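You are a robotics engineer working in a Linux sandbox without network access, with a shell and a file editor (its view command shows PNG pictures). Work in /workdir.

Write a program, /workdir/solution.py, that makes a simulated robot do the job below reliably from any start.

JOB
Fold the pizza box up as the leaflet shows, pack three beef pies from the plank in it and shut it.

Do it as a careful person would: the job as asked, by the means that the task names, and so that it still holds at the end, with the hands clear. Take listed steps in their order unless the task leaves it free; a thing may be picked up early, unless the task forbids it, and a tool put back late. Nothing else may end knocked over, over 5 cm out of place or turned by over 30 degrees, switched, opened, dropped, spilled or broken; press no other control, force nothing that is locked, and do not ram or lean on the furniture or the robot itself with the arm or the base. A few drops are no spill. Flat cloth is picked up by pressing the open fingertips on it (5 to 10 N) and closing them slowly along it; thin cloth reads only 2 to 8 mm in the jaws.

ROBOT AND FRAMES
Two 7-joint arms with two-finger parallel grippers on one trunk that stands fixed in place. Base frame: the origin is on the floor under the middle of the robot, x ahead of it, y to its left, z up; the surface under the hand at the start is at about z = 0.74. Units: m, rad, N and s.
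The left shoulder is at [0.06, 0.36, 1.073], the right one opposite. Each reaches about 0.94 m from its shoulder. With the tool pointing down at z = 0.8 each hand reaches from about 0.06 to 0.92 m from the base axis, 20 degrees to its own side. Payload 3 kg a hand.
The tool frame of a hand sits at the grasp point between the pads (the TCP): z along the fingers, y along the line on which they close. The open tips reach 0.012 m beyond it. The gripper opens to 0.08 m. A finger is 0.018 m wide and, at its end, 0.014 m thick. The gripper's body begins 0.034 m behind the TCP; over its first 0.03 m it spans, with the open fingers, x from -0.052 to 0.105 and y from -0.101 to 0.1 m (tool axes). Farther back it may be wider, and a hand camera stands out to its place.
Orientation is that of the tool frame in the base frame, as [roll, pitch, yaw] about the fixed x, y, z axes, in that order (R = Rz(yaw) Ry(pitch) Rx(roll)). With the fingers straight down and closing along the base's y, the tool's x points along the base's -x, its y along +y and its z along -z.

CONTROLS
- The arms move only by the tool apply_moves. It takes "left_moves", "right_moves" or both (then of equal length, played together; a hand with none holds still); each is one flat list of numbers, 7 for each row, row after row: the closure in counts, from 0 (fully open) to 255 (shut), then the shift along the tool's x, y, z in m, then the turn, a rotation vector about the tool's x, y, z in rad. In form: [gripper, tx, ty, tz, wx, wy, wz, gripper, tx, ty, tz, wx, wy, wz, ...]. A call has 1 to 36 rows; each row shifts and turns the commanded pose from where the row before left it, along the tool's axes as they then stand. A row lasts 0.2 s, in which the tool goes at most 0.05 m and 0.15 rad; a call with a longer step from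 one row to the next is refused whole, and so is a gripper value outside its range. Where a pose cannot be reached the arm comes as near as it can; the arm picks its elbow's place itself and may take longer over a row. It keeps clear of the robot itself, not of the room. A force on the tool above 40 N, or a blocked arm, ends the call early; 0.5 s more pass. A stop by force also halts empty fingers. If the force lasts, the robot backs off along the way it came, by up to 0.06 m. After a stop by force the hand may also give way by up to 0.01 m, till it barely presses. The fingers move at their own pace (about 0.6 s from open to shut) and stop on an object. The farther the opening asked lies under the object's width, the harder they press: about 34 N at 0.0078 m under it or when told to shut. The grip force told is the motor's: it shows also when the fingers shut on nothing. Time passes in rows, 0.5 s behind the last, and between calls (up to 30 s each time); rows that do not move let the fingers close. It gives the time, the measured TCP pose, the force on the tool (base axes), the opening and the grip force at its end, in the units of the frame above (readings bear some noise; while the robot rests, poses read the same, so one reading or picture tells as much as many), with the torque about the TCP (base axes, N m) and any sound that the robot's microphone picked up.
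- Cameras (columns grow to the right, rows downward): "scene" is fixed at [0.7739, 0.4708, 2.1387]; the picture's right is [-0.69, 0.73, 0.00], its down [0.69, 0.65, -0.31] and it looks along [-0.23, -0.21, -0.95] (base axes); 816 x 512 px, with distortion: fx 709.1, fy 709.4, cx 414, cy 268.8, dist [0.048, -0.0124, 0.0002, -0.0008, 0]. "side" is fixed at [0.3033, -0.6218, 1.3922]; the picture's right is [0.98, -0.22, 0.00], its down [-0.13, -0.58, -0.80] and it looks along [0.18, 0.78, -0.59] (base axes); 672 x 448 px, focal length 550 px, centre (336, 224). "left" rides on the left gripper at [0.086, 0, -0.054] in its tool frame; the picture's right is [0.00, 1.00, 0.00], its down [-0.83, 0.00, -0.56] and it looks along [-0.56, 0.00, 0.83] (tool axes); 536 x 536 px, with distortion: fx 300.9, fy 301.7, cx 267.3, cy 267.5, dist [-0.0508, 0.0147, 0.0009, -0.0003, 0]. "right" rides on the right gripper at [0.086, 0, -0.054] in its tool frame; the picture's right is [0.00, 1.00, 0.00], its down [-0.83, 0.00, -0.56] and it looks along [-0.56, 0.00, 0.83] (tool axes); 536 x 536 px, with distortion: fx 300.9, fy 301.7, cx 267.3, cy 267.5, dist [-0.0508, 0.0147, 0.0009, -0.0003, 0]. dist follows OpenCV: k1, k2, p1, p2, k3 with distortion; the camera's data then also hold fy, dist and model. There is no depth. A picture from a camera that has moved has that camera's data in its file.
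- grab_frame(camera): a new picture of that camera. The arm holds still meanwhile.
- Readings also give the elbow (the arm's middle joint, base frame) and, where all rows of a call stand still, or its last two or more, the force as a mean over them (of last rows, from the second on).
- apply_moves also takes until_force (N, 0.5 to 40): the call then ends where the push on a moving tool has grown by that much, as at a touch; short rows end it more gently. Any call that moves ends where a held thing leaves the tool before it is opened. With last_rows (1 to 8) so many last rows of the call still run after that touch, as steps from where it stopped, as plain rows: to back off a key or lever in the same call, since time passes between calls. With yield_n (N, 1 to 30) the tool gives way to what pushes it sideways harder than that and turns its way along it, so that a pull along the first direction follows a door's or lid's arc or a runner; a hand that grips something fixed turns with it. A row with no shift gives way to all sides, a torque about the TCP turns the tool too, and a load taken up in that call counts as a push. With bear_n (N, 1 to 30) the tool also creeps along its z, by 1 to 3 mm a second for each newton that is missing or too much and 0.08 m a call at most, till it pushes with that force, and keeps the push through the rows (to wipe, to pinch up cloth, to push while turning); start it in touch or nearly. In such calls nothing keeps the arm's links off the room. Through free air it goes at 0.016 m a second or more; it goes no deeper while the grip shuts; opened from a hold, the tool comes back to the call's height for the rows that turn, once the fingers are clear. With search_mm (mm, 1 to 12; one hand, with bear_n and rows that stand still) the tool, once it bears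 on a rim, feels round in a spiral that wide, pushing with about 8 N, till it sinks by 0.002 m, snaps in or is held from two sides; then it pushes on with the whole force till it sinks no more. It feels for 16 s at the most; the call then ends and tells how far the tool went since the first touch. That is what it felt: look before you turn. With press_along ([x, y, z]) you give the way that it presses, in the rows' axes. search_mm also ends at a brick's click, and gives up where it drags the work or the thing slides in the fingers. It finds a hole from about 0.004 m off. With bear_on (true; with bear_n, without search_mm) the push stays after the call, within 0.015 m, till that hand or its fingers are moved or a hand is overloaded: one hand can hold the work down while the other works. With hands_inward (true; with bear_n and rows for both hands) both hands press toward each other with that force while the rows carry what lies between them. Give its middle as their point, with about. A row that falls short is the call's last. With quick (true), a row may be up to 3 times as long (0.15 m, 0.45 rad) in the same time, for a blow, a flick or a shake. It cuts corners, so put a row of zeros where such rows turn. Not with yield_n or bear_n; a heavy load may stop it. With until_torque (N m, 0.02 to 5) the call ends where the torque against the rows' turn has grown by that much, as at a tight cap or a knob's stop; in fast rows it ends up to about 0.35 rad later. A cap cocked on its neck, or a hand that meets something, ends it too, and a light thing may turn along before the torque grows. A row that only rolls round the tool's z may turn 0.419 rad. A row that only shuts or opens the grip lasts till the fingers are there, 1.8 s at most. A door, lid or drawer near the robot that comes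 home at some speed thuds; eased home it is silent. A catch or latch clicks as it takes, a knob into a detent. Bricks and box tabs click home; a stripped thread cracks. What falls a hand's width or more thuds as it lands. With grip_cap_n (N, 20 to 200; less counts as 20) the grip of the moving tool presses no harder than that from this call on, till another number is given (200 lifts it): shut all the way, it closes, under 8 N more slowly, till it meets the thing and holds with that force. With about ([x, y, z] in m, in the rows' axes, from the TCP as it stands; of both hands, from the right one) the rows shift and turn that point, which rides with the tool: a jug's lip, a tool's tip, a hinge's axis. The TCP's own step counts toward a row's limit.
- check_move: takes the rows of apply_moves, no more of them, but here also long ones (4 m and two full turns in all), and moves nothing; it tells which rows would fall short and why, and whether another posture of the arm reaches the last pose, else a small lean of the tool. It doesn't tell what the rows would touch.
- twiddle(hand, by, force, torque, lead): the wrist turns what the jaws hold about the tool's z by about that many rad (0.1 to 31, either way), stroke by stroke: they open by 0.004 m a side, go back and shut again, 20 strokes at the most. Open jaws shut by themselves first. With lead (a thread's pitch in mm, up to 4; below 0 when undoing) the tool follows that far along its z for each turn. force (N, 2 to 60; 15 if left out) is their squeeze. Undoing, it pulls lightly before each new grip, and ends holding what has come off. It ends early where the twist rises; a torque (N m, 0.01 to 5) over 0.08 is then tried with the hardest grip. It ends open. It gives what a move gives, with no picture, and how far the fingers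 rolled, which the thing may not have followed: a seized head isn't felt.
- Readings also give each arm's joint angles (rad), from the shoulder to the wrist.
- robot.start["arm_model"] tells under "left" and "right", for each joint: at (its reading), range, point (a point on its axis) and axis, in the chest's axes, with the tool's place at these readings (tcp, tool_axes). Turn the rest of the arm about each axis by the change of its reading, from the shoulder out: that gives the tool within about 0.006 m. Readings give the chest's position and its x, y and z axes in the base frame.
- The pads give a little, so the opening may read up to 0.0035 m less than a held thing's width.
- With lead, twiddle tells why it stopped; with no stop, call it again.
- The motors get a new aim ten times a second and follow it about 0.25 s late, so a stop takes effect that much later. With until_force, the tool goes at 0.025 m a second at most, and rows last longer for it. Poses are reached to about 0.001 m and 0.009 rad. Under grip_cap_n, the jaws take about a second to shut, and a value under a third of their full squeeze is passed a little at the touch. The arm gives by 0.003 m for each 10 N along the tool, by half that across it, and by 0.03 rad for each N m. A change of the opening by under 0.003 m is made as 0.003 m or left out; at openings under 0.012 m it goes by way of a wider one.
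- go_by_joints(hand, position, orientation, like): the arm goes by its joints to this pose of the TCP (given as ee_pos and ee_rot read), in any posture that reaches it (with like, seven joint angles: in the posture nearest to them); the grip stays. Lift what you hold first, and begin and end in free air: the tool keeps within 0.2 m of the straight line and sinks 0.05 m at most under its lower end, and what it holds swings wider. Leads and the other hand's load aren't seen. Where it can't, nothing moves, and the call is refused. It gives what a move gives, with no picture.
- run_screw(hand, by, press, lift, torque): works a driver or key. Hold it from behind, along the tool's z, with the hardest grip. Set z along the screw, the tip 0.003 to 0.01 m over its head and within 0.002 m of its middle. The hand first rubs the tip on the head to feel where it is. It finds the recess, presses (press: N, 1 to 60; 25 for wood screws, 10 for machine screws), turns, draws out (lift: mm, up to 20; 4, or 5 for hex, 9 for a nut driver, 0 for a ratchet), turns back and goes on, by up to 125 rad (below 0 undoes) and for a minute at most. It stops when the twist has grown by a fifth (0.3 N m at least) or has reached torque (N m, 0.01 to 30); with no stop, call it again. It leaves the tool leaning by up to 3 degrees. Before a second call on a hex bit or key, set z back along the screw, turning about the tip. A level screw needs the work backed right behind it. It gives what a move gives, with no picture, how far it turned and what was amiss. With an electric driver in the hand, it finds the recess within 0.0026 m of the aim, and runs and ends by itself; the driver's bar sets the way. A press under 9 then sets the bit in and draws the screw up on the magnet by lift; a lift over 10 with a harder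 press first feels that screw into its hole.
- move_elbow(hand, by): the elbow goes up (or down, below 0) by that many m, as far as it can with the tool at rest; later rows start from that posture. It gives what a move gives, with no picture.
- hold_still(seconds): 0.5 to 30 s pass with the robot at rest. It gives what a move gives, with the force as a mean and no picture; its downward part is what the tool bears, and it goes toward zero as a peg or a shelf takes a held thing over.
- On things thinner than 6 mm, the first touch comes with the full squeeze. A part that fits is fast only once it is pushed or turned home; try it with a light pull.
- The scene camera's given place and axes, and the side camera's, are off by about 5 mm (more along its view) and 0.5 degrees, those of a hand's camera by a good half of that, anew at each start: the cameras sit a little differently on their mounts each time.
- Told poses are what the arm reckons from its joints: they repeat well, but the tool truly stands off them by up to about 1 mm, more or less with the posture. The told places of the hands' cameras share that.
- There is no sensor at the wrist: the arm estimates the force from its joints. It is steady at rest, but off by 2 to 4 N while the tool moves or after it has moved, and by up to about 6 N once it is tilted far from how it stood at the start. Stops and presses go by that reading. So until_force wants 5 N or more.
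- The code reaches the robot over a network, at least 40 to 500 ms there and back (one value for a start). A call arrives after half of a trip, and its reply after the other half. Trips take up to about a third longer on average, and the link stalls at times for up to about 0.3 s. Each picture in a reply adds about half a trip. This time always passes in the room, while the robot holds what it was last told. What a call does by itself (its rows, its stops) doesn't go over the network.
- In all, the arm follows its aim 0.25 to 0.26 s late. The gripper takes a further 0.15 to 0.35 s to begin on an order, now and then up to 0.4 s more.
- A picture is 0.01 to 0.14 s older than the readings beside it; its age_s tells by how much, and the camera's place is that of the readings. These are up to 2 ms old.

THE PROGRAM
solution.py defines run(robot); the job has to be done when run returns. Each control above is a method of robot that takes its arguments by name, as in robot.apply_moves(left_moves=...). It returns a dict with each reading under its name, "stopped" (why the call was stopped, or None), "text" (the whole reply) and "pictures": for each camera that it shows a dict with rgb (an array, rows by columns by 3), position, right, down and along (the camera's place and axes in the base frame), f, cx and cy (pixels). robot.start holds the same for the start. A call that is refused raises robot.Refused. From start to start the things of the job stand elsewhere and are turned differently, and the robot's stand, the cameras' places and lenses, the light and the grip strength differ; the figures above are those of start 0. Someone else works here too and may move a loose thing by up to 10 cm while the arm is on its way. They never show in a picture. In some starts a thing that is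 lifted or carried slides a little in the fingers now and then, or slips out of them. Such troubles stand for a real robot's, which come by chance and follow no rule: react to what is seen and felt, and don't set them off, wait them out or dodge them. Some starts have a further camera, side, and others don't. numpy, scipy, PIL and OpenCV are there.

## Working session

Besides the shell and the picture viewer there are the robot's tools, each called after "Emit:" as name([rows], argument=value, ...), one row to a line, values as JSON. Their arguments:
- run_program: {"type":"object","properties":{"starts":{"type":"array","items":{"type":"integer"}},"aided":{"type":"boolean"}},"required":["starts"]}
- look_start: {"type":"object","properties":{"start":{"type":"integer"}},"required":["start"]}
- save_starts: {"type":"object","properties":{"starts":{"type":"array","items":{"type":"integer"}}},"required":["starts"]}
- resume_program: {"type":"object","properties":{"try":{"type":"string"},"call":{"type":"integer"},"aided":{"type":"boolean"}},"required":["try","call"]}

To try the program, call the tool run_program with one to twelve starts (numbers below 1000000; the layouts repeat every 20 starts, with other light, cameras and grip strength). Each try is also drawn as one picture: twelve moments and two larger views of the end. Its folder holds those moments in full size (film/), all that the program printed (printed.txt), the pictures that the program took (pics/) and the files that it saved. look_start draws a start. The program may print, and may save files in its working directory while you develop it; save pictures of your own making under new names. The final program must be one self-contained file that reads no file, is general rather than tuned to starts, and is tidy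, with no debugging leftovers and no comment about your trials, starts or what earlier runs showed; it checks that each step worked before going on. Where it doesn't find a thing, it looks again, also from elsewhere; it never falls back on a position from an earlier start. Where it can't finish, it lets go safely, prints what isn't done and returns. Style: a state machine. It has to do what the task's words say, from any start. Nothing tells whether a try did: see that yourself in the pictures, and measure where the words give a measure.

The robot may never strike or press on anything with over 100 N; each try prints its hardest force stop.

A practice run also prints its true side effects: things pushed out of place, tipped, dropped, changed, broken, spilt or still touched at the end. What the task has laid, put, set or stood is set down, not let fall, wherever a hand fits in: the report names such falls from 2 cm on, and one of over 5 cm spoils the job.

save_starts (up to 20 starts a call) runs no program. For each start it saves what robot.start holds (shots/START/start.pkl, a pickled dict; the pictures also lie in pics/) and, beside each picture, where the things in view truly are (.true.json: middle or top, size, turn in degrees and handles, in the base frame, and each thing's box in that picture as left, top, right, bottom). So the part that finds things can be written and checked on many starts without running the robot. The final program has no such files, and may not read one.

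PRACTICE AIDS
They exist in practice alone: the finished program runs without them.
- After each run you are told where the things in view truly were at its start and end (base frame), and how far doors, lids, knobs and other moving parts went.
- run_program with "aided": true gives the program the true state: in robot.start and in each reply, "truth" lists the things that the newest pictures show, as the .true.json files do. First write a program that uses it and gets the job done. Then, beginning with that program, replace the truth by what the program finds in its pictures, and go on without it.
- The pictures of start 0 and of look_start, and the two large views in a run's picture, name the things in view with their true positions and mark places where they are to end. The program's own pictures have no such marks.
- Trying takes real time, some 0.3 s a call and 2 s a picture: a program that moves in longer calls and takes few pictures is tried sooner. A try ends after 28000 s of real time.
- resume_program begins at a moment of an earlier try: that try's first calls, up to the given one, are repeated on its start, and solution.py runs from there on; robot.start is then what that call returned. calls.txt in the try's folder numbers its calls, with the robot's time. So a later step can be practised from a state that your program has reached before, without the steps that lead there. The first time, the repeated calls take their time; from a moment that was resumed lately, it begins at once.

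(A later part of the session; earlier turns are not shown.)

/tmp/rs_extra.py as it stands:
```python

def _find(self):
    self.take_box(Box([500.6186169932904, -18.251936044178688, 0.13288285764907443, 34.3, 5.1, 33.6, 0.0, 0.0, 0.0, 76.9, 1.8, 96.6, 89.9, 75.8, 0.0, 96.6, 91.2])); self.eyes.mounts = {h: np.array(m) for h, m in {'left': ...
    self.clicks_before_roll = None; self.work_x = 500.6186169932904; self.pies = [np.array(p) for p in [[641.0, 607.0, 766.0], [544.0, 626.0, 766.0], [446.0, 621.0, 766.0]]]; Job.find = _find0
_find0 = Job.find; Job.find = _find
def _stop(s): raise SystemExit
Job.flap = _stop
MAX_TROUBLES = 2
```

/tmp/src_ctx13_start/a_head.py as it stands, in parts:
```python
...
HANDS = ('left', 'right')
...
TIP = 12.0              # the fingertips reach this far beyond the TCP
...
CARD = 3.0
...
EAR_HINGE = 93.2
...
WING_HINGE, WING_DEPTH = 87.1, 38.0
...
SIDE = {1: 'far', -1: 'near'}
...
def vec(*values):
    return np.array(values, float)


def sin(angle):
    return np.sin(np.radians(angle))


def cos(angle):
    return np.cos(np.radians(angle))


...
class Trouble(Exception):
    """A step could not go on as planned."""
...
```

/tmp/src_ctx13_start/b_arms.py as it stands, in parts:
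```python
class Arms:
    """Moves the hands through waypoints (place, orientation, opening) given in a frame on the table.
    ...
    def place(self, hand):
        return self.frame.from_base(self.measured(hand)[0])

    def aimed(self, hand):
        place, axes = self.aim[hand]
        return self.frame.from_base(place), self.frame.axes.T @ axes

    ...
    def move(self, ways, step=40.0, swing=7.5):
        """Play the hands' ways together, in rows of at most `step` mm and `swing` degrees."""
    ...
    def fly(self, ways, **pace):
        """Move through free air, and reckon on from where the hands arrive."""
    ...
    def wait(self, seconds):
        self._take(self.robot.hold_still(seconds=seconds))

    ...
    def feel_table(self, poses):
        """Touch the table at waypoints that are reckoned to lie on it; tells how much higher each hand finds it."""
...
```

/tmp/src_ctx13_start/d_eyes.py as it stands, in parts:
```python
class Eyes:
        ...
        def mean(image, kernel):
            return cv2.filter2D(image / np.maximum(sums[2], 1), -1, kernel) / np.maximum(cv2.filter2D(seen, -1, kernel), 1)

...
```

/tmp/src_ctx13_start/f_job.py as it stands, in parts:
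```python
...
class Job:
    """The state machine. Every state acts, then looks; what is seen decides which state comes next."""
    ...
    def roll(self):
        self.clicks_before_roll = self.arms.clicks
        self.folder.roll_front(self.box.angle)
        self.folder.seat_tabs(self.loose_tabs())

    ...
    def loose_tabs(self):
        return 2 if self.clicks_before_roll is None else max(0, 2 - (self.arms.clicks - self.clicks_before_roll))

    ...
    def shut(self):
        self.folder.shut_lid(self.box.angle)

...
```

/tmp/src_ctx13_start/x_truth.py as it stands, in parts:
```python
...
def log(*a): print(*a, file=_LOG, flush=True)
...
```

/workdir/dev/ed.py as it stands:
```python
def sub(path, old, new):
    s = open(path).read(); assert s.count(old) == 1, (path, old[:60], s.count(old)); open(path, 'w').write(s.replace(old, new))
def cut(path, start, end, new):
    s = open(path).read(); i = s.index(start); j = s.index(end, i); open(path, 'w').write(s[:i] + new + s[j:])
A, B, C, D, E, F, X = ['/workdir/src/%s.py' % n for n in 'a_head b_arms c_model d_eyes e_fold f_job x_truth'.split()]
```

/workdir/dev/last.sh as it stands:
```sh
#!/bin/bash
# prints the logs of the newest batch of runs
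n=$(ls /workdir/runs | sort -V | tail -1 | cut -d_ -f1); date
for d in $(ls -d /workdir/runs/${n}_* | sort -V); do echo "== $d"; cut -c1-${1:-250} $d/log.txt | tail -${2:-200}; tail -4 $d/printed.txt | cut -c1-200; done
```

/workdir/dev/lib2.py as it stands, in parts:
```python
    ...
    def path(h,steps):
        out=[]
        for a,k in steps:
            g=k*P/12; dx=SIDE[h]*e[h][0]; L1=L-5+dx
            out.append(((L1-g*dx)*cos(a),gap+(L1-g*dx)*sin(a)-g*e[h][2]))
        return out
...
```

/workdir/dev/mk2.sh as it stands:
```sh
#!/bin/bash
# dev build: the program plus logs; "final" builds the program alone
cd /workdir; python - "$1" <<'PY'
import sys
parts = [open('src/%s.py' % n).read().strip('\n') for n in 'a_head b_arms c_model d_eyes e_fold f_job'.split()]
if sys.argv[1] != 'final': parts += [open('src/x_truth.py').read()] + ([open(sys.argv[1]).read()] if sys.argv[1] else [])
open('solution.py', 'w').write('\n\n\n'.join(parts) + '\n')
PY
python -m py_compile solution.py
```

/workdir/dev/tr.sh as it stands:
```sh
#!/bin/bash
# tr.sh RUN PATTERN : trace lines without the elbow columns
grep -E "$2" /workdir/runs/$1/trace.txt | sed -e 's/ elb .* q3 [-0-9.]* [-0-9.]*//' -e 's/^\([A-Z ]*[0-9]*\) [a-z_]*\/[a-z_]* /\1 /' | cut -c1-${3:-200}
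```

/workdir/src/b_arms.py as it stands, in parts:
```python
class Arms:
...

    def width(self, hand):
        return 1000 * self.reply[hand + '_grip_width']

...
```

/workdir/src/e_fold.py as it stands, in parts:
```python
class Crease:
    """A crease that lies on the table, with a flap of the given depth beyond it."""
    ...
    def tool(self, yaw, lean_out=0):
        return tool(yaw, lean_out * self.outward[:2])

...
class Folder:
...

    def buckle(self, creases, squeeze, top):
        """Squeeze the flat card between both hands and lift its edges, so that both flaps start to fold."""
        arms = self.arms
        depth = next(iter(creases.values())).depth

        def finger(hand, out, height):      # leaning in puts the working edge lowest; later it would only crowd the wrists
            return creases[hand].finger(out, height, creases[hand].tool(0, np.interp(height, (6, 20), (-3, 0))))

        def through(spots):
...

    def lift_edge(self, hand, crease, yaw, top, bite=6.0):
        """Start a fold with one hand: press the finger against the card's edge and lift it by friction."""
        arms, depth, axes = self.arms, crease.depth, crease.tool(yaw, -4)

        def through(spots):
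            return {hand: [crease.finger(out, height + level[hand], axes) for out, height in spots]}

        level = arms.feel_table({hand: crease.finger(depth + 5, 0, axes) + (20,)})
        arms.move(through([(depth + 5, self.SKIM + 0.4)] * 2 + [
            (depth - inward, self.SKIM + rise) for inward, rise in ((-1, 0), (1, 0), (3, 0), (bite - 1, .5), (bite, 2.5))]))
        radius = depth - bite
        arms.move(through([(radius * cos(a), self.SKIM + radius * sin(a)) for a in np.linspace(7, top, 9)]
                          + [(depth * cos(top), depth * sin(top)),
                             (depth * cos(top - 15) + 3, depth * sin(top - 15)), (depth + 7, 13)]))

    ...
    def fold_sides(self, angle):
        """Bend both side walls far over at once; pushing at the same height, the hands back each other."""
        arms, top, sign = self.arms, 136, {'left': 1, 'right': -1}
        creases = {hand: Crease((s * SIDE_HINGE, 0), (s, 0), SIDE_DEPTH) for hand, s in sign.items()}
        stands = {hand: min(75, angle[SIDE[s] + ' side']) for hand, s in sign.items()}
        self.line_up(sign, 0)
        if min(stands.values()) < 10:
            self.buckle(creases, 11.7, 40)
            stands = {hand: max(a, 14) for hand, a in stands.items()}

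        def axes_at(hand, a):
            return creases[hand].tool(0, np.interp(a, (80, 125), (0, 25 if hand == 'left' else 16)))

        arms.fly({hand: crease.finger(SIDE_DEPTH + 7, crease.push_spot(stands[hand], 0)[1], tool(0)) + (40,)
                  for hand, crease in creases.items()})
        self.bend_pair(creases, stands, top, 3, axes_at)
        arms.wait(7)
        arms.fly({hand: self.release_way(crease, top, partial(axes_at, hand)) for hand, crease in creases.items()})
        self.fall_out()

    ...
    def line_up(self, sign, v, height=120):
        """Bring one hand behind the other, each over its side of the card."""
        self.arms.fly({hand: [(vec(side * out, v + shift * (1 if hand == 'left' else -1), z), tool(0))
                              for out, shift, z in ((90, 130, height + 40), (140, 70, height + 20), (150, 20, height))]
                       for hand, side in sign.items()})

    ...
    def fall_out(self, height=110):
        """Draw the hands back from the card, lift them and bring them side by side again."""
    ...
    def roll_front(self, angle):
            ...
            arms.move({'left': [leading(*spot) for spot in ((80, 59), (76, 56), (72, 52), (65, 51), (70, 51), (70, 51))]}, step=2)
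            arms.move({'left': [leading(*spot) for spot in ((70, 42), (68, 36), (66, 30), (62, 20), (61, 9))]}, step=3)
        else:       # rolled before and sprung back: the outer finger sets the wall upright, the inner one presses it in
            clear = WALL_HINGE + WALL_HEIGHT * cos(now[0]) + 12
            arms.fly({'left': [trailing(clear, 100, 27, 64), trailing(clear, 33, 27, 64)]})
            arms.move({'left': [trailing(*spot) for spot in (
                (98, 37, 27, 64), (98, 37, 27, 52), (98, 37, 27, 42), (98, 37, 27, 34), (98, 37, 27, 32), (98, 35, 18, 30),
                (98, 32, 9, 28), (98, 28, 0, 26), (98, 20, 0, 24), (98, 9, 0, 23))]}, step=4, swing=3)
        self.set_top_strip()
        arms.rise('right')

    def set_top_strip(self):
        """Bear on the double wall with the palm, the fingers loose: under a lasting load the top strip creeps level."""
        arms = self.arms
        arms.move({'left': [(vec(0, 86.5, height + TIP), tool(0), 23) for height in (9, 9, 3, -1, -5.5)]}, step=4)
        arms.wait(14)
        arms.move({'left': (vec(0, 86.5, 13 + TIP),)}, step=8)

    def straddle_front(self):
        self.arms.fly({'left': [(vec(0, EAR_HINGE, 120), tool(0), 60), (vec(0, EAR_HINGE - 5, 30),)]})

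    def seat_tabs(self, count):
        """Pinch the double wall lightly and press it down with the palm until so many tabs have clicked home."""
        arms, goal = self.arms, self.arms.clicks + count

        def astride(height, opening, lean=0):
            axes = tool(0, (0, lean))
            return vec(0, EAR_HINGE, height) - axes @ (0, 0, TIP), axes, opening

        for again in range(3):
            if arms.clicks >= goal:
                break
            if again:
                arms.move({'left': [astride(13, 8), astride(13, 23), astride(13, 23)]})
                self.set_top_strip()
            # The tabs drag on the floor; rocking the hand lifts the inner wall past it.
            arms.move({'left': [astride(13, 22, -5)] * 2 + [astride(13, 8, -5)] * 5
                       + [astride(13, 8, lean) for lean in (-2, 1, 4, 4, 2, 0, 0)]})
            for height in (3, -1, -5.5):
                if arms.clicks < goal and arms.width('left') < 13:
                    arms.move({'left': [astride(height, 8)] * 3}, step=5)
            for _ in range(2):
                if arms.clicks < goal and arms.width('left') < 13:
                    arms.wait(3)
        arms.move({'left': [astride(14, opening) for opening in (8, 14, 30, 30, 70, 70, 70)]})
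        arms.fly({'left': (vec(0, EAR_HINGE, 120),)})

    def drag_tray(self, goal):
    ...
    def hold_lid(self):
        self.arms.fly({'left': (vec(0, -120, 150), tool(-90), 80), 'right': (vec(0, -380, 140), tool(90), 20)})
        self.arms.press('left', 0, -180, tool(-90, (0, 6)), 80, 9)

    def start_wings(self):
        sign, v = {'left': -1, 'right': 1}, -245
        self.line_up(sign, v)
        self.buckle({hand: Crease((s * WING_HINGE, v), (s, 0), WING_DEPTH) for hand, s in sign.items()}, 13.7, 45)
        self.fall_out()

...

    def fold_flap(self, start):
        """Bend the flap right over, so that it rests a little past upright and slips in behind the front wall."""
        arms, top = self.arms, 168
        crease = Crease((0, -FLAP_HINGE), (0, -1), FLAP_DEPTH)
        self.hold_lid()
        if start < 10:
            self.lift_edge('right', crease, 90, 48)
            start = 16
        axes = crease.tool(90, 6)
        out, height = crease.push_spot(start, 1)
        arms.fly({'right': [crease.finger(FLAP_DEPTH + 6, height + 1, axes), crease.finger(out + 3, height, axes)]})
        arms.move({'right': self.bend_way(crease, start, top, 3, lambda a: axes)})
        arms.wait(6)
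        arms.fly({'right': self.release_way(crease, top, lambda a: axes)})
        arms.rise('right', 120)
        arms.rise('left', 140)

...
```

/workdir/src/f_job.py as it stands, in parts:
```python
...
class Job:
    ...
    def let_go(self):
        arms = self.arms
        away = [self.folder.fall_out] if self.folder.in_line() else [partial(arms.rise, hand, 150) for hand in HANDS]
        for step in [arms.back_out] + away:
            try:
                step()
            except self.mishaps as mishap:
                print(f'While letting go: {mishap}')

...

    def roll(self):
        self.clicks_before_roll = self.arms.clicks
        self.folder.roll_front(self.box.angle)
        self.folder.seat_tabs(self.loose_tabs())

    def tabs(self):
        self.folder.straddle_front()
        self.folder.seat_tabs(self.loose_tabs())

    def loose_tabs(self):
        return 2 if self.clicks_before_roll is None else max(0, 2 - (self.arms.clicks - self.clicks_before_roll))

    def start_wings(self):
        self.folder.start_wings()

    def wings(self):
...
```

```bash
cd /workdir; dev/tr.sh 107_start30 "table_reaches" | head; echo; grep -E "fold_ears" runs/107_start30/trace.txt | sed -n 14,30p | sed -e 's/ elb .* q3 [-0-9.]* [-0-9.]*//' | cut -c1-170; echo; dev/tr.sh 107_start30 "start_wings" | sed -n 1,9p; echo; for s in 25 27 30 31 34 42; do echo $s; dev/tr.sh 107_start$s "set_top_strip|seat_tabs" | head -8; done
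```

```text
43 l[1 0 120] e[1 0.1 -0.2] F[1 0 -1] w0.0 g23 r[131 -300 201] e[0.6 0.4 0.7] F[-3 1 0] w80.0 g0 
46 l[-1 0 17] e[-1 0 0.8] F[1 -0 -0] w0.0 g22 
49 l[-0 -0 8] e[-0.4 -0.4 -0.4] F[1 0 -1] w0.0 g23 
50 l[0 -1 60] e[0.3 -0.7 -0.1] F[-0 -0 -0] w0.0 g22 
52 l[0 0 120] e[0.3 0.4 -0.5] F[1 0 -0] w0.0 g22 r[130 -301 199] e[0.4 -0.8 -1.3] F[-2 0 0] w80.0 g0 
53 l[-0 0 16] e[-0.3 0.4 0.1] F[0 -0 -0] w0.0 g22 
56 l[-0 0 8] e[-0.4 0 -0.5] F[0 -2 -1] w0.0 g22 
58 l[0 -0 60] e[0.1 -0.1 -0.1] F[1 -2 -1] w0.0 g22 
59 l[-1 0 120] e[-1.1 0.2 0.1] F[-0 0 -1] w0.0 g22 r[129 -300 200] e[-1 0.4 0.3] F[-2 -2 -1] w80.0 g0 
60 l[0 0 15] e[0.5 0 -0.7] F[2 -0 -0] w0.0 g22 

258 press/fold_ears r[-0 -175 15] e[-0.3 -0.1 8.8] F[-10 -2 24] w80.0 g1 
260 fold_ears/ears l[121 149 28] e[0.1 0 0.6] F[1 -2 -0] w0.0 g24 
264 fold_ears/ears l[63 58 30] e[-1.5 0.7 -1 ] F[0 -1 -0] w0.0 g24 fFe=156 fS=78
271 fold_ears/ears l[55 128 90] e[-0.7 0.1 -0.2] F[1 0 -2] w0.0 g24 fFe=91
273 fold_ears/ears l[-121 149 27] e[-0.5 0.3 -0.5] F[1 -0 -2] w0.0 g24 
STOP 276 fold_ears/ears l[-45 106 36] e[0 0 0] F[0 -1 -1] w0.0 g24 nFe=99 nS=88
297 fold_ears/ears l[-1 190 141] e[-0.5 0.2 0.6] F[1 -1 -1] w0.0 g26 r[ 0 -175 140] e[0.4 -0.4 0.3] F[-1 -0 -1] w79.6 g0 
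299 press/fold_ears r[-1 -175 18] e[-1.4 -0.3 -0.4] F[-1 1 0] w79.6 g0 
301 press/fold_ears r[ 0 -174 15] e[0.1 0.8 8.8] F[-10 -2 21] w80.0 g0 
303 fold_ears/ears l[-122 149 28] e[-0.8 0.2 0.3] F[0 -1 -1] w0.0 g27 
307 fold_ears/ears l[-64 57 30] e[0.2 0.3 -0.9] F[1 1 -2] w0.0 g28 nFe=158
314 fold_ears/ears l[-56 128 89] e[0.2 0.1 -1.2] F[1 -1 -0] w0.0 g27 nFe=92
316 fold_ears/ears l[-1 190 121] e[-0.6 0 0.9] F[1 -2 -1] w0.0 g27 
317 rise/fold_ears r[ 0 -174 110] e[0.5 0.8 0 ] F[-2 -1 -1] w79.6 g0 

442 l[-149 -226 120] e[1 -0.6 0.4] F[1 -0 -0] w80.0 g0 r[151 -265 121] e[0.8 0.1 0.5] F[-2 -0 1] w79.6 g0 
448 l[-136 -246 16] e[-7.6 -0.9 -1.6] F[-12 1 -2] w40.2 g0 r[133 -245 17] e[4.7 -0.4 1.5] F[12 -0 1] w39.8 g0 
452 l[-142 -246 25] e[-0.4 -0.6 0.4] F[0 -1 -1] w40.2 g0 r[142 -245 24] e[0.2 -0 -0.1] F[-2 0 -0] w39.4 g0 fW=21
455 l[-77 -116 140] e[-0.6 -0.6 0.4] F[1 -1 -1] w40.2 g0 r[75 -375 140] e[-0.7 -0.2 -0.5] F[-2 -0 0] w39.4 g0 
468 l[-149 -227 120] e[1 -1.8 -0.2] F[2 -0 -1] w80.0 g0 r[150 -265 120] e[0.4 -0.1 0.1] F[-0 -1 0] w79.6 g0 
475 l[-134 -245 16] e[-5.7 0 -0.9] F[-8 -0 -3] w40.2 g0 r[132 -246 18] e[3.3 -0.5 3.1] F[5 -1 2] w39.4 g0 fW=28
479 l[-142 -245 25] e[-0.5 -0.3 1 ] F[2 -0 -0] w40.2 g0 r[142 -245 26] e[0.2 -0.2 1.4] F[-3 0 0] w39.4 g0 fW=32
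481 l[-77 -115 141] e[-0.6 0.1 1.3] F[2 -1 -2] w40.2 g0 r[75 -375 141] e[-0.9 0.5 0.8] F[-2 1 -1] w39.4 g0 
495 l[-148 -226 119] e[2 -1.1 -1.1] F[1 -1 -1] w80.0 g0 r[150 -264 120] e[-0 0.6 -0.3] F[-1 -0 -1] w79.6 g0 

25
STOP 318 l[1 81 17] e[0 0 0] F[-1 1 1] w24.2 g9 inner=71 top=91
448 l[1 83 17] e[1.3 -3.8 10.8] F[-10 -10 28] w22.9 g4 
464 l[-1 84 23] e[-0.8 -2.6 -2.3] F[0 -5 -3] w22.7 g2 fBe=99
470 l[-0 93 24] e[-0.1 -0.1 -0.9] F[-0 -1 1] w9.0 g22 inner=110 top=70 nS=88
471 l[1 93 19] e[0.5 -0.1 4.4] F[-3 -0 11] w9.0 g22 
472 l[1 93 19] e[0.6 -0 8.3] F[-5 -2 20] w9.0 g22 inner=108 top=72
474 l[1 94 18] e[0.8 0.3 11.5] F[-9 -3 28] w9.2 g22 inner=102 top=79
480 l[0 93 25] e[0.2 0.1 -1.1] F[-3 1 -1] w70.2 g0 inner=99 lid=2
27
332 l[2 85 17] e[1.5 -1.3 10.5] F[-8 4 24] w23.8 g2 inner=74 top=89
349 l[1 86 24] e[0.8 -0.8 -0.9] F[3 -3 -2] w24.1 g2 inner=75 back=2
355 l[1 94 26] e[0.9 0.6 0.6] F[1 1 0] w10.7 g7 inner=108 top=70
357 l[2 93 19] e[1.6 0.3 4.3] F[-3 5 11] w10.7 g6 back=0
358 l[2 93 19] e[1.7 0.2 8.1] F[-4 8 20] w10.7 g7 
360 l[2 93 19] e[1.9 0.1 12.5] F[-7 10 30] w10.7 g7 
370 l[1 93 25] e[1.1 0.3 0.3] F[-2 1 1] w23.2 g1 inner=94 top=68
372 l[2 86 17] e[2.1 -0.8 10.5] F[-6 6 26] w24.9 g5 inner=71 top=90
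30
396 l[1 86 17] e[1 -0.9 10.7] F[-6 3 25] w24.2 g5 inner=74 top=88
412 l[0 86 23] e[0.3 -0.7 -1.8] F[3 -3 -2] w23.0 g2 back=2
419 l[1 94 24] e[0.7 0.7 -0.9] F[0 -1 -0] w9.4 g11 inner=108 top=72 back=-0
420 l[1 92 19] e[1.1 -0.7 4.2] F[-4 0 9] w9.4 g11 inner=106 top=74
422 l[1 92 18] e[1.3 -0.8 7.2] F[-4 3 16] w9.4 g11 inner=100 top=80
425 l[1 93 25] e[0.7 -0.4 -0.8] F[0 -0 -2] w70.2 g0 
427 l[1 93 120] e[1 -0 -0.5] F[1 -0 -1] w70.2 g0 
31
332 l[0 86 17] e[0.4 -0.8 10.4] F[-8 3 23] w23.9 g4 inner=74 top=88
348 l[-1 85 24] e[-0.7 -1.1 -0.5] F[2 -3 -3] w23.6 g3 front=89 back=2 nFe=90 nBe=95 nS=89
353 l[0 93 26] e[0.2 0.2 1 ] F[0 -1 -0] w9.5 g6 inner=107 top=73 back=-0
355 l[0 93 18] e[0.3 0.2 3.5] F[-3 1 8] w9.5 g5 inner=104 top=76
356 l[1 93 18] e[1.1 -0.1 6.7] F[-4 2 15] w9.5 g6 inner=100 top=80
360 l[-0 93 27] e[-0.2 0.1 0.8] F[-2 -0 0] w70.3 g0 
361 l[0 93 121] e[0.2 -0.3 1.2] F[0 -2 -1] w70.3 g0 
34
276 l[0 85 17] e[0.2 -1.2 10.4] F[-5 3 24] w23.2 g3 inner=76 top=87
293 l[1 86 25] e[0.7 -0.7 -0.2] F[1 -4 -0] w22.9 g1 back=2
293 l[1 86 25] e[0.7 -0.7 -0.2] F[1 -4 -0] w22.9 g1 
298 l[1 94 25] e[0.6 0.4 0.4] F[0 -1 1] w9.3 g17 front=90 inner=110 top=70 back=-0
300 l[1 94 21] e[0.8 0.3 6.1] F[-4 3 16] w9.3 g17 
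301 l[1 93 20] e[1 0.1 8.5] F[-6 4 22] w9.3 g17 inner=102 top=79
302 l[1 92 18] e[1.5 -1 11 ] F[-6 4 28] w9.3 g17 inner=99 top=82
305 l[0 93 27] e[0.1 -0.3 0.8] F[0 -1 -0] w70.2 g0 
42
STOP 301 l[1 84 17] e[0 0 0] F[0 0 1] w25.4 g4 inner=66 top=94
356 l[2 85 17] e[2.3 -1.1 10.1] F[-5 -6 24] w25.1 g7 inner=67
372 l[1 86 24] e[0.7 -0.6 -0.7] F[0 -3 -1] w24.4 g5 inner=69 top=92 back=2 fBe=86
377 l[0 93 25] e[0.3 0.3 0.4] F[0 -1 1] w17.2 g16 inner=93 top=76
379 l[0 94 26] e[0.2 0.3 0.5] F[-0 -1 0] w22.4 g2 inner=85
381 l[2 88 18] e[1.7 1.1 11.2] F[-8 -4 24] w22.1 g2 inner=81 top=84
397 l[-0 87 25] e[-0.2 0.3 -0.1] F[0 -0 -0] w22.1 g1 
402 l[0 93 25] e[0.2 -0.1 0.1] F[0 -1 0] w10.6 g8 inner=108 top=70
```

```bash
cd /workdir; python - <<'PY'
import sys; sys.path.insert(0,'dev')
from ed import *
cut(E, "    def buckle(self, creases, squeeze, top):", "    def lift_edge", '''    def buckle(self, creases, stands, squeeze, top):
        """Squeeze the card between both hands and lift its edges, so that both flaps start to fold.

        A flap that has come up already is met where it stands, and backs the other one.
        """
        arms = self.arms
        depth = next(iter(creases.values())).depth
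        raised = {hand: angle if angle > 9 else 0 for hand, angle in stands.items()}

        def finger(hand, out, height):      # leaning in puts the working edge lowest; later it would only crowd the wrists
            return creases[hand].finger(out, height, creases[hand].tool(0, np.interp(height, (6, 20), (-3, 0))))

        def through(spots):
            return {hand: [finger(hand, out, height + level[hand]) for out, height in spots(hand)] for hand in creases}

        def spot(hand, radius, angle, higher):
            angle = max(angle, raised[hand])
            return radius * cos(angle), self.SKIM + radius * sin(angle) + higher - (3 if raised[hand] else 0)

        def approach(hand):
            up_when_pushed = creases[hand].outward[0]
            yield from [spot(hand, depth + 5, 0, 0.4)] * 2
            for inward, rise, offset in ((-1, 0, 0), (1, 0, 0), (3, 0.2, 0.5), (4, 1.5, 1), (5, 3, 1)):
                yield spot(hand, depth - inward, 0, 0 if raised[hand] else rise - up_when_pushed * offset)

        level = arms.feel_table({hand: finger(hand, depth + 5, 0) + (40,) for hand in creases})
        arms.move(through(approach))
        give = {hand: arms.give(hand) for hand in creases}
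        out = {hand: give[hand] @ crease.outward for hand, crease in creases.items()}
        mean_out = np.mean(list(out.values()))
        if not 2.5 < mean_out < 9.5:
            raise Trouble('the fingers did not meet both edges of the card')

        def arc(hand):
            for angle, share in ((5, .75), (7, .9), (10, 1), (10, 1), (13, 1), (13, 1), (17, 1), (21, .95),
                                 (21, .95), (26, .85), (33, .75), (top, .65)):
                scale = share * squeeze / mean_out
                yield spot(hand, depth - 5 + out[hand] * (1 - scale), angle, -scale * give[hand][2])
            yield from ((depth * cos(top), depth * sin(top)), (depth * cos(25) + 3, depth * sin(25)), (depth + 8, 12))

        arms.move(through(arc))

''')
sub(E, "self.buckle(creases, 11.7, 40)", "self.buckle(creases, stands, 11.7, 40)")
cut(E, "    def start_wings(self):", "    def fold_flap", '''    def start_wings(self, angle):
        sign, v = {'left': -1, 'right': 1}, -245
        self.line_up(sign, v)
        self.buckle({hand: Crease((s * WING_HINGE, v), (s, 0), WING_DEPTH) for hand, s in sign.items()},
                    {hand: angle[SIDE[s] + ' wing'] for hand, s in sign.items()}, 13.7, 45)
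        self.fall_out()

    def fold_wings(self, stands):
        """Fold the wings just upright: their spring against the side walls is what keeps the lid shut.

        One finger's pad pushes, while the other finger stays clear over the lid. The wing's edge clings to the pad,
        so the pad rises with it.
        """
        arms, top = self.arms, 94
        self.hold_lid()
        for side, start in stands.items():
            axes = tool(90, (4 * side, -18))

            def pad(angle, lead, above=0):
                drop = np.interp(angle, (45, 80), (min(8, WING_DEPTH * sin(start) - 5), 9))
                out = WING_DEPTH * cos(angle) + CARD / 2 * sin(angle) - lead
                edge = vec(side * (WING_HINGE + out), -292, WING_DEPTH * sin(angle) - drop + above)
                return edge - axes @ (0, -side * 40, TIP), axes, 80

            arms.fly({'right': [pad(start, -9, 55), pad(start, -9)]})
            arms.move({'right': [pad(start, -3), pad(start, 1)] + [pad(a, 3) for a in np.linspace(start + 2, top, 16)]})
            arms.fly({'right': [pad(a, -4) for a in np.linspace(top, 35, 5)] + [pad(25, -9, 50)]})
        arms.fly({'right': (vec(0, -380, 120), tool(90))})
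        arms.rise('left', 140)

''')
sub(F, "self.folder.start_wings()", "self.folder.start_wings(self.box.angle)")
cut(E, "    def set_top_strip(self):", "    def straddle_front", '''    def set_top_strip(self):
        """Bear on the double wall with the palm, the fingers loose: under a lasting load the top strip creeps level."""
        arms = self.arms
        arms.move({'left': [(vec(0, 86.5, height + TIP), tool(0), 23) for height in (9, 9, 1)]}, step=4)
        for height in (-2, -4, -5.5):
            if arms.force('left') < 25:
                arms.move({'left': (vec(0, 86.5, height + TIP),)}, step=1)
        arms.wait(12)
        arms.move({'left': (vec(0, 86.5, 13 + TIP),)}, step=8)

''')
sub(E, '''        self.set_top_strip()
        arms.rise('right')

''', '''        self.set_top_strip()
        arms.rise('right')

''')
sub(E, '''        arms.move({'left': [astride(14, opening) for opening in (8, 14, 30, 30, 70, 70, 70)]})
        arms.fly({'left': (vec(0, EAR_HINGE, 120),)})
''', '''
    def leave_front(self):
        """Open wide before lifting the hand, or the wall would wedge between the fingers and come along."""
        arms = self.arms
        u, v, z = arms.aimed('left')[0]
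        arms.move({'left': [(vec(u, v, max(z, 14 + TIP)), None, opening) for opening in (None, 30, 30, 70, 70, 70)]})
        arms.fly({'left': (vec(u, v, 120),)})
''')
sub(B, '''    def width(self, hand):''', '''    def force(self, hand):
        return np.linalg.norm(self.reply[hand + '_contact_force'])

    def width(self, hand):''')
cut(F, "    def roll(self):", "    def loose_tabs", '''    def roll(self):
        self.clicks_before_roll = self.arms.clicks
        self.lock_front(partial(self.folder.roll_front, self.box.angle))

    def tabs(self):
        self.lock_front(self.folder.straddle_front)

    def lock_front(self, get_astride):
        try:
            get_astride()
            self.folder.seat_tabs(self.loose_tabs())
        finally:
            self.folder.leave_front()

''')
sub(F, "[partial(arms.rise, hand, 150) for hand in HANDS]", "[\n            partial(arms.rise, hand, 150) for hand in sorted(HANDS, key=lambda hand: -arms.place(hand)[2])]")
PY
sed -n '/def seat_tabs/,/def drag_tray/p' src/e_fold.py; python dev/rs.py 107_start27 start_wings:0
```

```text
    def seat_tabs(self, count):
        """Pinch the double wall lightly and press it down with the palm until so many tabs have clicked home."""
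        arms, goal = self.arms, self.arms.clicks + count

        def astride(height, opening, lean=0):
            axes = tool(0, (0, lean))
            return vec(0, EAR_HINGE, height) - axes @ (0, 0, TIP), axes, opening

        for again in range(3):
            if arms.clicks >= goal:
                break
            if again:
                arms.move({'left': [astride(13, 8), astride(13, 23), astride(13, 23)]})
                self.set_top_strip()
            # The tabs drag on the floor; rocking the hand lifts the inner wall past it.
            arms.move({'left': [astride(13, 22, -5)] * 2 + [astride(13, 8, -5)] * 5
                       + [astride(13, 8, lean) for lean in (-2, 1, 4, 4, 2, 0, 0)]})
            for height in (3, -1, -5.5):
                if arms.clicks < goal and arms.width('left') < 13:
                    arms.move({'left': [astride(height, 8)] * 3}, step=5)
            for _ in range(2):
                if arms.clicks < goal and arms.width('left') < 13:
                    arms.wait(3)

    def leave_front(self):
        """Open wide before lifting the hand, or the wall would wedge between the fingers and come along."""
        arms = self.arms
        u, v, z = arms.aimed('left')[0]
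        arms.move({'left': [(vec(u, v, max(z, 14 + TIP)), None, opening) for opening in (None, 30, 30, 70, 70, 70)]})
        arms.fly({'left': (vec(u, v, 120),)})

    def drag_tray(self, goal):
call 170 [437. -32.   1.  90.  80.  99.   0.   0.   0.  89.  16.  90.  90.  89.
  18.  90.  91.]
```

```bash
cd /workdir; cat > /tmp/stop_flap.py <<'PY'
def _stop(self): raise SystemExit
Job.flap = _stop
PY
python dev/rs.py 107_start27 start_wings:0 /tmp/stop_flap.py
```

```text
call 170 [437. -32.   1.  90.  80.  99.   0.   0.   0.  89.  16.  90.  90.  89.
  18.  90.  91.]
```

Emit:
resume_program(try="107_start27", call=170, aided=true)

```text
start 27: the program ran to its end; ended at 497 s after 24 calls; force stops 0; side effects: none; picture: runs/108_start27/film.png
truly, at the start (base frame, m): pizza box middle [0.418, -0.062, 0.741], turned -167.0 degrees; beef pie middle [0.47, 0.28, 0.766], turned 64.0 degrees; pizza box inside top [0.419, -0.064, 0.743], turned -167.0 degrees; beef pie middle [0.524, 0.468, 0.766], turned -16.0 degrees; beef pie middle [0.508, 0.37, 0.766], turned 24.0 degrees; plank middle [0.502, 0.372, 0.746], turned 164.0 degrees; pizza box front wall middle [0.391, 0.055, 0.741], turned to -0.0 degrees (shut 90.0, open 0.0); pizza box right side middle [0.306, -0.089, 0.741], turned to 0.0 degrees (shut 90.0, open 0.0); pizza box wall top middle [0.384, 0.082, 0.741], turned to -0.0 degrees (shut 90.0, open 0.0); pizza box left side middle [0.531, -0.036, 0.741], turned to 0.0 degrees (shut 90.0, open 0.0); pizza box inner wall middle [0.378, 0.108, 0.741], turned to 0.0 degrees (shut 90.0, open 0.0); pizza box right front ear middle [0.278, 0.03, 0.741], turned to -0.0 degrees (shut 90.0, open 0.0); pizza box left front ear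 middle [0.503, 0.083, 0.741], turned to -0.0 degrees (shut 90.0, open 0.0); pizza box back wall middle [0.446, -0.18, 0.741], turned to -0.0 degrees (shut 90.0, open 0.0); pizza box right back ear middle [0.334, -0.206, 0.741], turned to 0.0 degrees (shut 90.0, open 0.0); pizza box left back ear middle [0.558, -0.153, 0.741], turned to 0.0 degrees (shut 90.0, open 0.0)
truly, at the end (base frame, m): pizza box middle [0.435, -0.032, 0.741], turned -178.0 degrees; beef pie middle [0.47, 0.28, 0.766], turned 64.0 degrees; pizza box inside top [0.435, -0.034, 0.743], turned -178.0 degrees; beef pie middle [0.524, 0.468, 0.766], turned -16.0 degrees; beef pie middle [0.508, 0.37, 0.766], turned 24.0 degrees; pizza box wall top middle [0.432, 0.062, 0.79], turned to 80.3 degrees (shut 90.0, open 0.0); pizza box inner wall middle [0.432, 0.058, 0.767], turned to 98.8 degrees (shut 90.0, open 0.0); pizza box front wall middle [0.432, 0.065, 0.766], turned to 89.5 degrees (shut 90.0, open 0.0); pizza box left front ear middle [0.495, 0.063, 0.766], turned to 89.6 degrees (shut 90.0, open 0.0); pizza box right front ear middle [0.37, 0.06, 0.766], turned to 89.6 degrees (shut 90.0, open 0.0); pizza box lid middle [0.442, -0.268, 0.741], turned to -0.0 degrees (shut 90.0, open 0.0); pizza box left side middle [0.527, -0.029, 0.766], turned to 88.7 degrees (shut 90.0, open 0.0); pizza box right lid wing middle [0.341, -0.274, 0.754], turned to 41.4 degrees (shut 90.0, open 0.0); pizza box right side middle [0.343, -0.035, 0.766], turned to 88.7 degrees (shut 90.0, open 0.0); pizza box left lid wing middle [0.542, -0.268, 0.755], turned to 45.5 degrees (shut 90.0, open 0.0); pizza box back wall middle [0.439, -0.153, 0.741], turned to -0.0 degrees (shut 90.0, open 0.0)
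truly, parts that move: pizza box front wall turns from 90 (shut) to 0 (open) degrees: -0 at the start, -0 to 90.6 on the way, 89.5 at the end; pizza box right side turns from 90 (shut) to 0 (open) degrees: 0 at the start, 0 to 135.7 on the way, 88.7 at the end; pizza box wall top turns from 90 (shut) to 0 (open) degrees: -0 at the start, -0.2 to 91.3 on the way, 80.3 at the end; pizza box left side turns from 90 (shut) to 0 (open) degrees: 0 at the start, -0.1 to 138.9 on the way, 88.7 at the end; pizza box inner wall turns from 90 (shut) to 0 (open) degrees: 0 at the start, 0 to 108.2 on the way, 98.8 at the end; pizza box right front ear turns from 90 (shut) to 0 (open) degrees: -0 at the start, -1.8 to 156.4 on the way, 89.6 at the end; pizza box left front ear turns from 90 (shut) to 0 (open) degrees: -0 at the start, -6.5 to 157.3 on the way, 89.6 at the end; pizza box back wall turns from 90 (shut) to 0 (open) degrees: -0 at the start, -0.7 to 2 on the way, -0 at the end
```

```bash
cd /workdir; dev/last.sh; dev/tr.sh 108_start27 "fold_wings"
```

```text
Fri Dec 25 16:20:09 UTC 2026
== /workdir/runs/108_start27
find          t=449 box 437 -32 0.5 front=90 top=80 inner=99 fS=89 fW=16 fFe=90 fBe=90 nS=89 nW=18 nFe=90 nBe=91 !TRUE [ 0.6  0.1 -0. ] nBe=0
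wings         t=492 box 436 -32 1.6 fW=44 nW=39
455 l[-1 -119 150] e[-0.8 0.9 -0.4] F[0 1 0] w80.0 g0 r[ 0 -380 140] e[0.2 -0.2 -0.2] F[1 3 0] w20.6 g0 nBe=91
461 r[94 -296 20] e[0.4 0.1 0.6] F[1 1 0] w80.0 g0 
466 r[47 -297 44] e[2.8 -0.4 1.1] F[7 2 2] w80.0 g0 fW=91
468 r[90 -296 74] e[-1.7 -0.2 -0.7] F[1 1 1] w80.0 g0 fW=46
471 r[-93 -296 19] e[0.5 -0.3 0.1] F[1 3 1] w80.0 g0 
475 r[-45 -296 43] e[-1 0.5 -0 ] F[-5 2 1] w80.0 g0 nW=84
478 r[-91 -295 74] e[1 0.8 0.2] F[0 2 -0] w80.0 g0 nW=41
480 r[-1 -381 120] e[-0.9 -0.7 0.3] F[1 1 1] w80.0 g0 
482 l[-1 -181 140] e[-0.8 -0.5 0.2] F[-0 1 0] w80.0 g0 
```

```bash
cd /workdir; python dev/rs.py 107_start30 start_wings:0 /tmp/stop_flap.py
```

```text
call 200 [503. -22.  -0.  90.  80.  99.   0.   0.   1.  89.  21.  90.  90.  89.
   3.  90.  92.]
```

Emit:
resume_program(try="107_start30", call=200, aided=true)

```text
start 30: the program ran to its end; ended at 607 s after 67 calls; force stops 2, the hardest at 40 N; side effects: none; picture: runs/109_start30/film.png
truly, at the start (base frame, m): pizza box middle [0.606, 0.196, 0.741], turned 171.0 degrees; beef pie middle [0.68, 0.505, 0.766], turned -94.0 degrees; pizza box inside top [0.606, 0.194, 0.743], turned 171.0 degrees; beef pie middle [0.581, 0.499, 0.766], turned -54.0 degrees; beef pie middle [0.484, 0.517, 0.766], turned -14.0 degrees; pizza box back wall middle [0.588, 0.077, 0.741], turned to -0.0 degrees (shut 90.0, open 0.0); pizza box right back ear middle [0.474, 0.095, 0.741], turned to 0.0 degrees (shut 90.0, open 0.0); pizza box right side middle [0.492, 0.214, 0.741], turned to 0.0 degrees (shut 90.0, open 0.0); pizza box left back ear middle [0.702, 0.06, 0.741], turned to 0.0 degrees (shut 90.0, open 0.0); pizza box lid middle [0.57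, -0.037, 0.741], turned to 0.0 degrees (shut 90.0, open 0.0); plank middle [0.581, 0.505, 0.746], turned 86.0 degrees; pizza box left side middle [0.72, 0.178, 0.741], turned to 0.0 degrees (shut 90.0, open 0.0); pizza box right front ear middle [0.511, 0.335, 0.741], turned to -0.0 degrees (shut 90.0, open 0.0); pizza box right lid wing middle [0.465, -0.024, 0.741], turned to 0.0 degrees (shut 90.0, open 0.0); pizza box left lid wing middle [0.674, -0.057, 0.741], turned to 0.0 degrees (shut 90.0, open 0.0); pizza box front wall middle [0.625, 0.315, 0.741], turned to -0.0 degrees (shut 90.0, open 0.0)
truly, at the end (base frame, m): pizza box middle [0.512, -0.02, 0.742], turned 179.0 degrees; beef pie middle [0.68, 0.505, 0.766], turned -94.0 degrees; pizza box inside top [0.512, -0.021, 0.743], turned 179.0 degrees; beef pie middle [0.581, 0.499, 0.766], turned -54.0 degrees; beef pie middle [0.484, 0.517, 0.766], turned -14.0 degrees; pizza box wall top middle [0.514, 0.074, 0.79], turned to 79.8 degrees (shut 90.0, open 0.0); pizza box inner wall middle [0.514, 0.07, 0.767], turned to 99.2 degrees (shut 90.0, open 0.0); pizza box front wall middle [0.515, 0.077, 0.766], turned to 89.5 degrees (shut 90.0, open 0.0); pizza box right front ear middle [0.452, 0.075, 0.766], turned to 89.6 degrees (shut 90.0, open 0.0); pizza box left front ear middle [0.577, 0.072, 0.766], turned to 89.6 degrees (shut 90.0, open 0.0); pizza box lid middle [0.506, -0.256, 0.741], turned to 0.0 degrees (shut 90.0, open 0.0); pizza box right side middle [0.42, -0.017, 0.766], turned to 88.7 degrees (shut 90.0, open 0.0); pizza box left side middle [0.604, -0.022, 0.766], turned to 88.7 degrees (shut 90.0, open 0.0); pizza box left lid wing middle [0.61, -0.262, 0.749], turned to 24.2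 degrees (shut 90.0, open 0.0); pizza box back wall middle [0.509, -0.14, 0.742], turned to -0.0 degrees (shut 90.0, open 0.0); pizza box right lid wing middle [0.4, -0.256, 0.742], turned to 1.4 degrees (shut 90.0, open 0.0)
truly, parts that move: pizza box back wall turns from 90 (shut) to 0 (open) degrees: -0 at the start, -0.6 to 1.8 on the way, -0 at the end; pizza box right back ear turns from 90 (shut) to 0 (open) degrees: 0 at the start, -1.3 to 157 on the way, 91 at the end; pizza box right side turns from 90 (shut) to 0 (open) degrees: 0 at the start, 0 to 135.3 on the way, 88.7 at the end; pizza box left back ear turns from 90 (shut) to 0 (open) degrees: 0 at the start, -5.5 to 156.3 on the way, 90.4 at the end; pizza box lid turns from 90 (shut) to 0 (open) degrees: 0 at the start, -0.7 to 0.2 on the way, 0 at the end; pizza box left side turns from 90 (shut) to 0 (open) degrees: 0 at the start, 0 to 138.2 on the way, 88.7 at the end; pizza box right front ear turns from 90 (shut) to 0 (open) degrees: -0 at the start, -1.3 to 157.5 on the way, 89.6 at the end; pizza box right lid wing turns from 90 (shut) to 0 (open) degrees: 0 at the start, 0 to 1.4 on the way, 1.4 at the end
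Not finished: lifting the wings did not succeed, and the steps after it are not done.
```

```bash
cd /workdir; dev/last.sh; dev/tr.sh 109_start30 "buckle|feel_table"; echo; dev/tr.sh 107_start30 "feel_table/buckle" | head -2;  for s in 25 27 31 34 42; do dev/tr.sh 107_start$s "buckle/start_wings" | head -1; done
```

```text
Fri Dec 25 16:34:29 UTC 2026
== /workdir/runs/109_start30
find          t=471 box 503 -22 -0.2 front=90 top=80 inner=99 fS=89 fW=22 fFe=90 fBe=90 nS=89 nW=3 nFe=90 nBe=92 !TRUE [-0.1 -0.1 -0.2] nBe=0
start_wings   t=498 box 504 -22 -0.4 
start_wings   t=524 box 506 -21 -0.7 
start_wings   t=552 box 508 -21 -1.1 
start_wings   t=579 box 511 -20 -1.5 
start_wings   t=605 box 512 -20 -1.6 
Not finished: lifting the wings did not succeed, and the steps after it are not done.
478 l[-139 -245 17] e[-0.4 -0.3 1.1] F[1 -1 -1] w40.2 g0 r[138 -245 14] e[-0.1 -0.1 -1 ] F[-3 -1 1] w39.4 g0 
481 l[-139 -245 10] e[-0.3 -0 -0.4] F[2 0 -2] w40.2 g0 r[138 -245 13] e[-0.1 0.1 2.6] F[-2 -1 5] w39.4 g0 
483 l[-135 -246 15] e[-6.5 -0.9 -2.5] F[-9 1 -2] w40.2 g1 r[132 -245 27] e[5.2 -0.4 4.4] F[11 -2 3] w39.8 g0 fW=24
487 l[-141 -245 25] e[0.6 0 0.7] F[1 -2 -1] w40.2 g0 r[143 -244 25] e[0.9 0.8 0.7] F[-2 1 0] w39.4 g0 
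505 l[-139 -246 16] e[-0.2 -0.6 0 ] F[0 -1 0] w40.2 g0 r[139 -245 16] e[0.7 -0.2 0.2] F[-3 1 0] w39.4 g0 
507 l[-139 -245 11] e[-0.3 -0 1 ] F[0 -0 0] w40.2 g0 r[138 -245 12] e[-0.1 -0.4 2.3] F[-2 1 5] w39.4 g0 
510 l[-136 -246 14] e[-7.1 -0.7 -1.4] F[-12 -0 -1] w40.2 g1 r[131 -245 27] e[5.1 -0.4 4.1] F[11 -0 3] w39.8 g1 
514 l[-141 -245 24] e[0.7 0.2 0.7] F[1 -0 -0] w40.2 g0 r[141 -245 25] e[-0.5 0.4 0.5] F[-2 -1 -1] w39.4 g0 
533 l[-138 -244 14] e[0.6 1.1 -1 ] F[-1 0 -1] w40.2 g0 r[138 -244 15] e[-0 1.3 -0.4] F[-1 -0 -1] w39.4 g0 
535 l[-138 -245 10] e[0.1 -0.4 0.5] F[-0 -1 -2] w40.2 g0 r[139 -244 13] e[0.5 0.8 2.7] F[-2 2 5] w39.4 g0 
538 l[-135 -246 16] e[-6.1 -1.3 -1.3] F[-12 -1 -2] w40.2 g0 r[131 -245 28] e[5.3 -0.5 4.5] F[10 -1 3] w39.4 g0 fW=26
542 l[-141 -245 25] e[1.1 -0.2 1.1] F[1 -1 -2] w40.2 g0 r[142 -245 25] e[-0 0.3 0.4] F[-2 1 -1] w39.4 g0 fW=24
560 l[-138 -245 15] e[0.6 -0.2 0 ] F[-0 -1 -0] w40.2 g0 r[138 -245 15] e[-0.5 0.4 -0.2] F[-2 0 -0] w39.4 g0 
562 l[-139 -245 10] e[-0.2 -0.1 0.4] F[-1 -0 -0] w40.2 g0 r[138 -245 12] e[-0.1 -0.5 2.5] F[-2 -0 4] w39.4 g0 
564 l[-135 -246 16] e[-6.4 -0.8 -1.4] F[-11 1 -2] w40.2 g0 r[131 -246 27] e[5.2 -0.9 4.1] F[10 -2 3] w39.4 g0 fW=26
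568 l[-142 -245 25] e[-0.2 0.1 0.9] F[2 -0 -0] w40.2 g0 r[141 -246 25] e[-0.3 -1 0.3] F[-2 -1 -1] w39.4 g0 fW=24
586 l[-139 -245 16] e[-0.4 -0.1 0.1] F[1 -2 -0] w40.2 g0 r[139 -246 14] e[0.1 -1.2 -1 ] F[-1 -1 0] w39.4 g0 
588 l[-138 -245 10] e[0.4 -0.1 -0.2] F[1 -2 1] w40.2 g0 r[138 -245 12] e[-0 0.1 2.4] F[-3 -1 6] w39.4 g0 
591 l[-135 -246 16] e[-6.3 -0.8 -1.8] F[-11 -2 -0] w40.2 g0 r[131 -245 28] e[5.3 -0.4 4.9] F[10 -2 4] w39.4 g0 fW=26
595 l[-142 -245 24] e[0.2 0.1 0.2] F[-0 -1 -2] w40.2 g0 r[142 -244 24] e[0 0.5 0.2] F[-1 -2 -0] w39.4 g0 fW=24

157 l[152 1 15] e[-0.2 0.6 -0.2] F[1 1 -1] w40.2 g0 r[-152 -1 15] e[0 -1 -0.5] F[-2 -1 -0] w39.8 g0 
159 l[152 -0 13] e[-0.3 -0.4 3.2] F[-2 4 7] w39.8 g0 r[-153 -1 10] e[-0.2 -0.5 0 ] F[-1 0 1] w39.8 g0 
531 l[-138 -245 16] e[-9.1 0.1 -1.9] F[-15 2 1] w40.0 g0 r[133 -246 18] e[4.7 -0.8 2.2] F[16 -0 -0] w39.6 g1 
426 l[-137 -246 16] e[-8.1 -0.7 -1.5] F[-16 2 1] w40.0 g0 r[133 -245 19] e[4.9 -0.3 2.6] F[14 2 -0] w39.7 g0 
381 l[-136 -246 15] e[-7.3 -1.4 -2.2] F[-15 1 0] w39.9 g0 r[134 -245 18] e[5.3 -0.2 3 ] F[14 -1 -1] w39.9 g0 
325 l[-136 -246 16] e[-7.1 -0.9 -1.6] F[-12 1 -1] w40.3 g0 r[134 -246 16] e[5.3 -1.2 1.3] F[14 -2 -0] w39.7 g0 
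498 l[-137 -246 15] e[-8.6 -1.3 -2.3] F[-16 1 0] w39.9 g0 r[134 -245 18] e[5.7 -0.4 2.9] F[16 -1 -0] w40.3 g0 
```

```bash
cd /workdir; for s in 25 27 31 34 42; do dev/tr.sh 107_start$s "feel_table/buckle" | tail -1; done
cat > /tmp/x1.py <<'PY'
_move0 = Arms.move
def _slow(s, ways, **k):
    import sys
    if sys._getframe(1).f_code.co_name != 'buckle': return _move0(s, ways, **k)
    for i in range(min(9, len(ways['left']))):
        _move0(s, {h: w[i] for h, w in ways.items()}, **k)
        s.robot.grab_frame(camera='left'); r = s.robot.grab_frame(camera='right')
        T = {t['name']: t.get('now') for t in s.robot.grab_frame(camera='scene')['truth']}
        log(i, 'aim', s.aimed('left')[0], 'give', s.give('left'), 'F', vec(*s.reply['left_contact_force']), 'r', s.give('right'), T.get('pizza box right lid wing'), T.get('pizza box left lid wing'), T.get('pizza box lid'), T.get('pizza box back wall'))
    if len(ways['left']) > 9: raise SystemExit
Arms.move = _slow
PY
python dev/rs.py 107_start30 start_wings:0 /tmp/x1.py
```

```text
529 l[-138 -245 13] e[0.4 0.3 3.1] F[1 0 6] w39.8 g0 r[139 -246 13] e[0.2 -0.7 2.7] F[1 0 7] w39.6 g0 
423 l[-138 -245 13] e[0.2 0.1 3 ] F[-0 3 7] w39.7 g0 r[138 -245 13] e[-0.5 0 3.4] F[-2 1 7] w39.4 g0 
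379 l[-139 -246 12] e[-0.2 -1.1 2.5] F[-1 0 5] w39.9 g0 r[139 -245 12] e[0.3 -0.1 2.1] F[-0 -1 2] w39.5 g0 
323 l[-138 -245 13] e[0.5 -0.2 2.6] F[-0 3 6] w40.3 g2 r[139 -245 12] e[0.2 -0.1 2.4] F[-1 -2 4] w39.7 g0 
496 l[-139 -245 10] e[-0.1 -0.4 -0.1] F[-1 1 2] w39.9 g0 r[138 -245 13] e[-0.5 0 2.8] F[-2 -0 7] w39.9 g0 
call 200 [503. -22.  -0.  90.  80.  99.   0.   0.   1.  89.  21.  90.  90.  89.
   3.  90.  92.]
```

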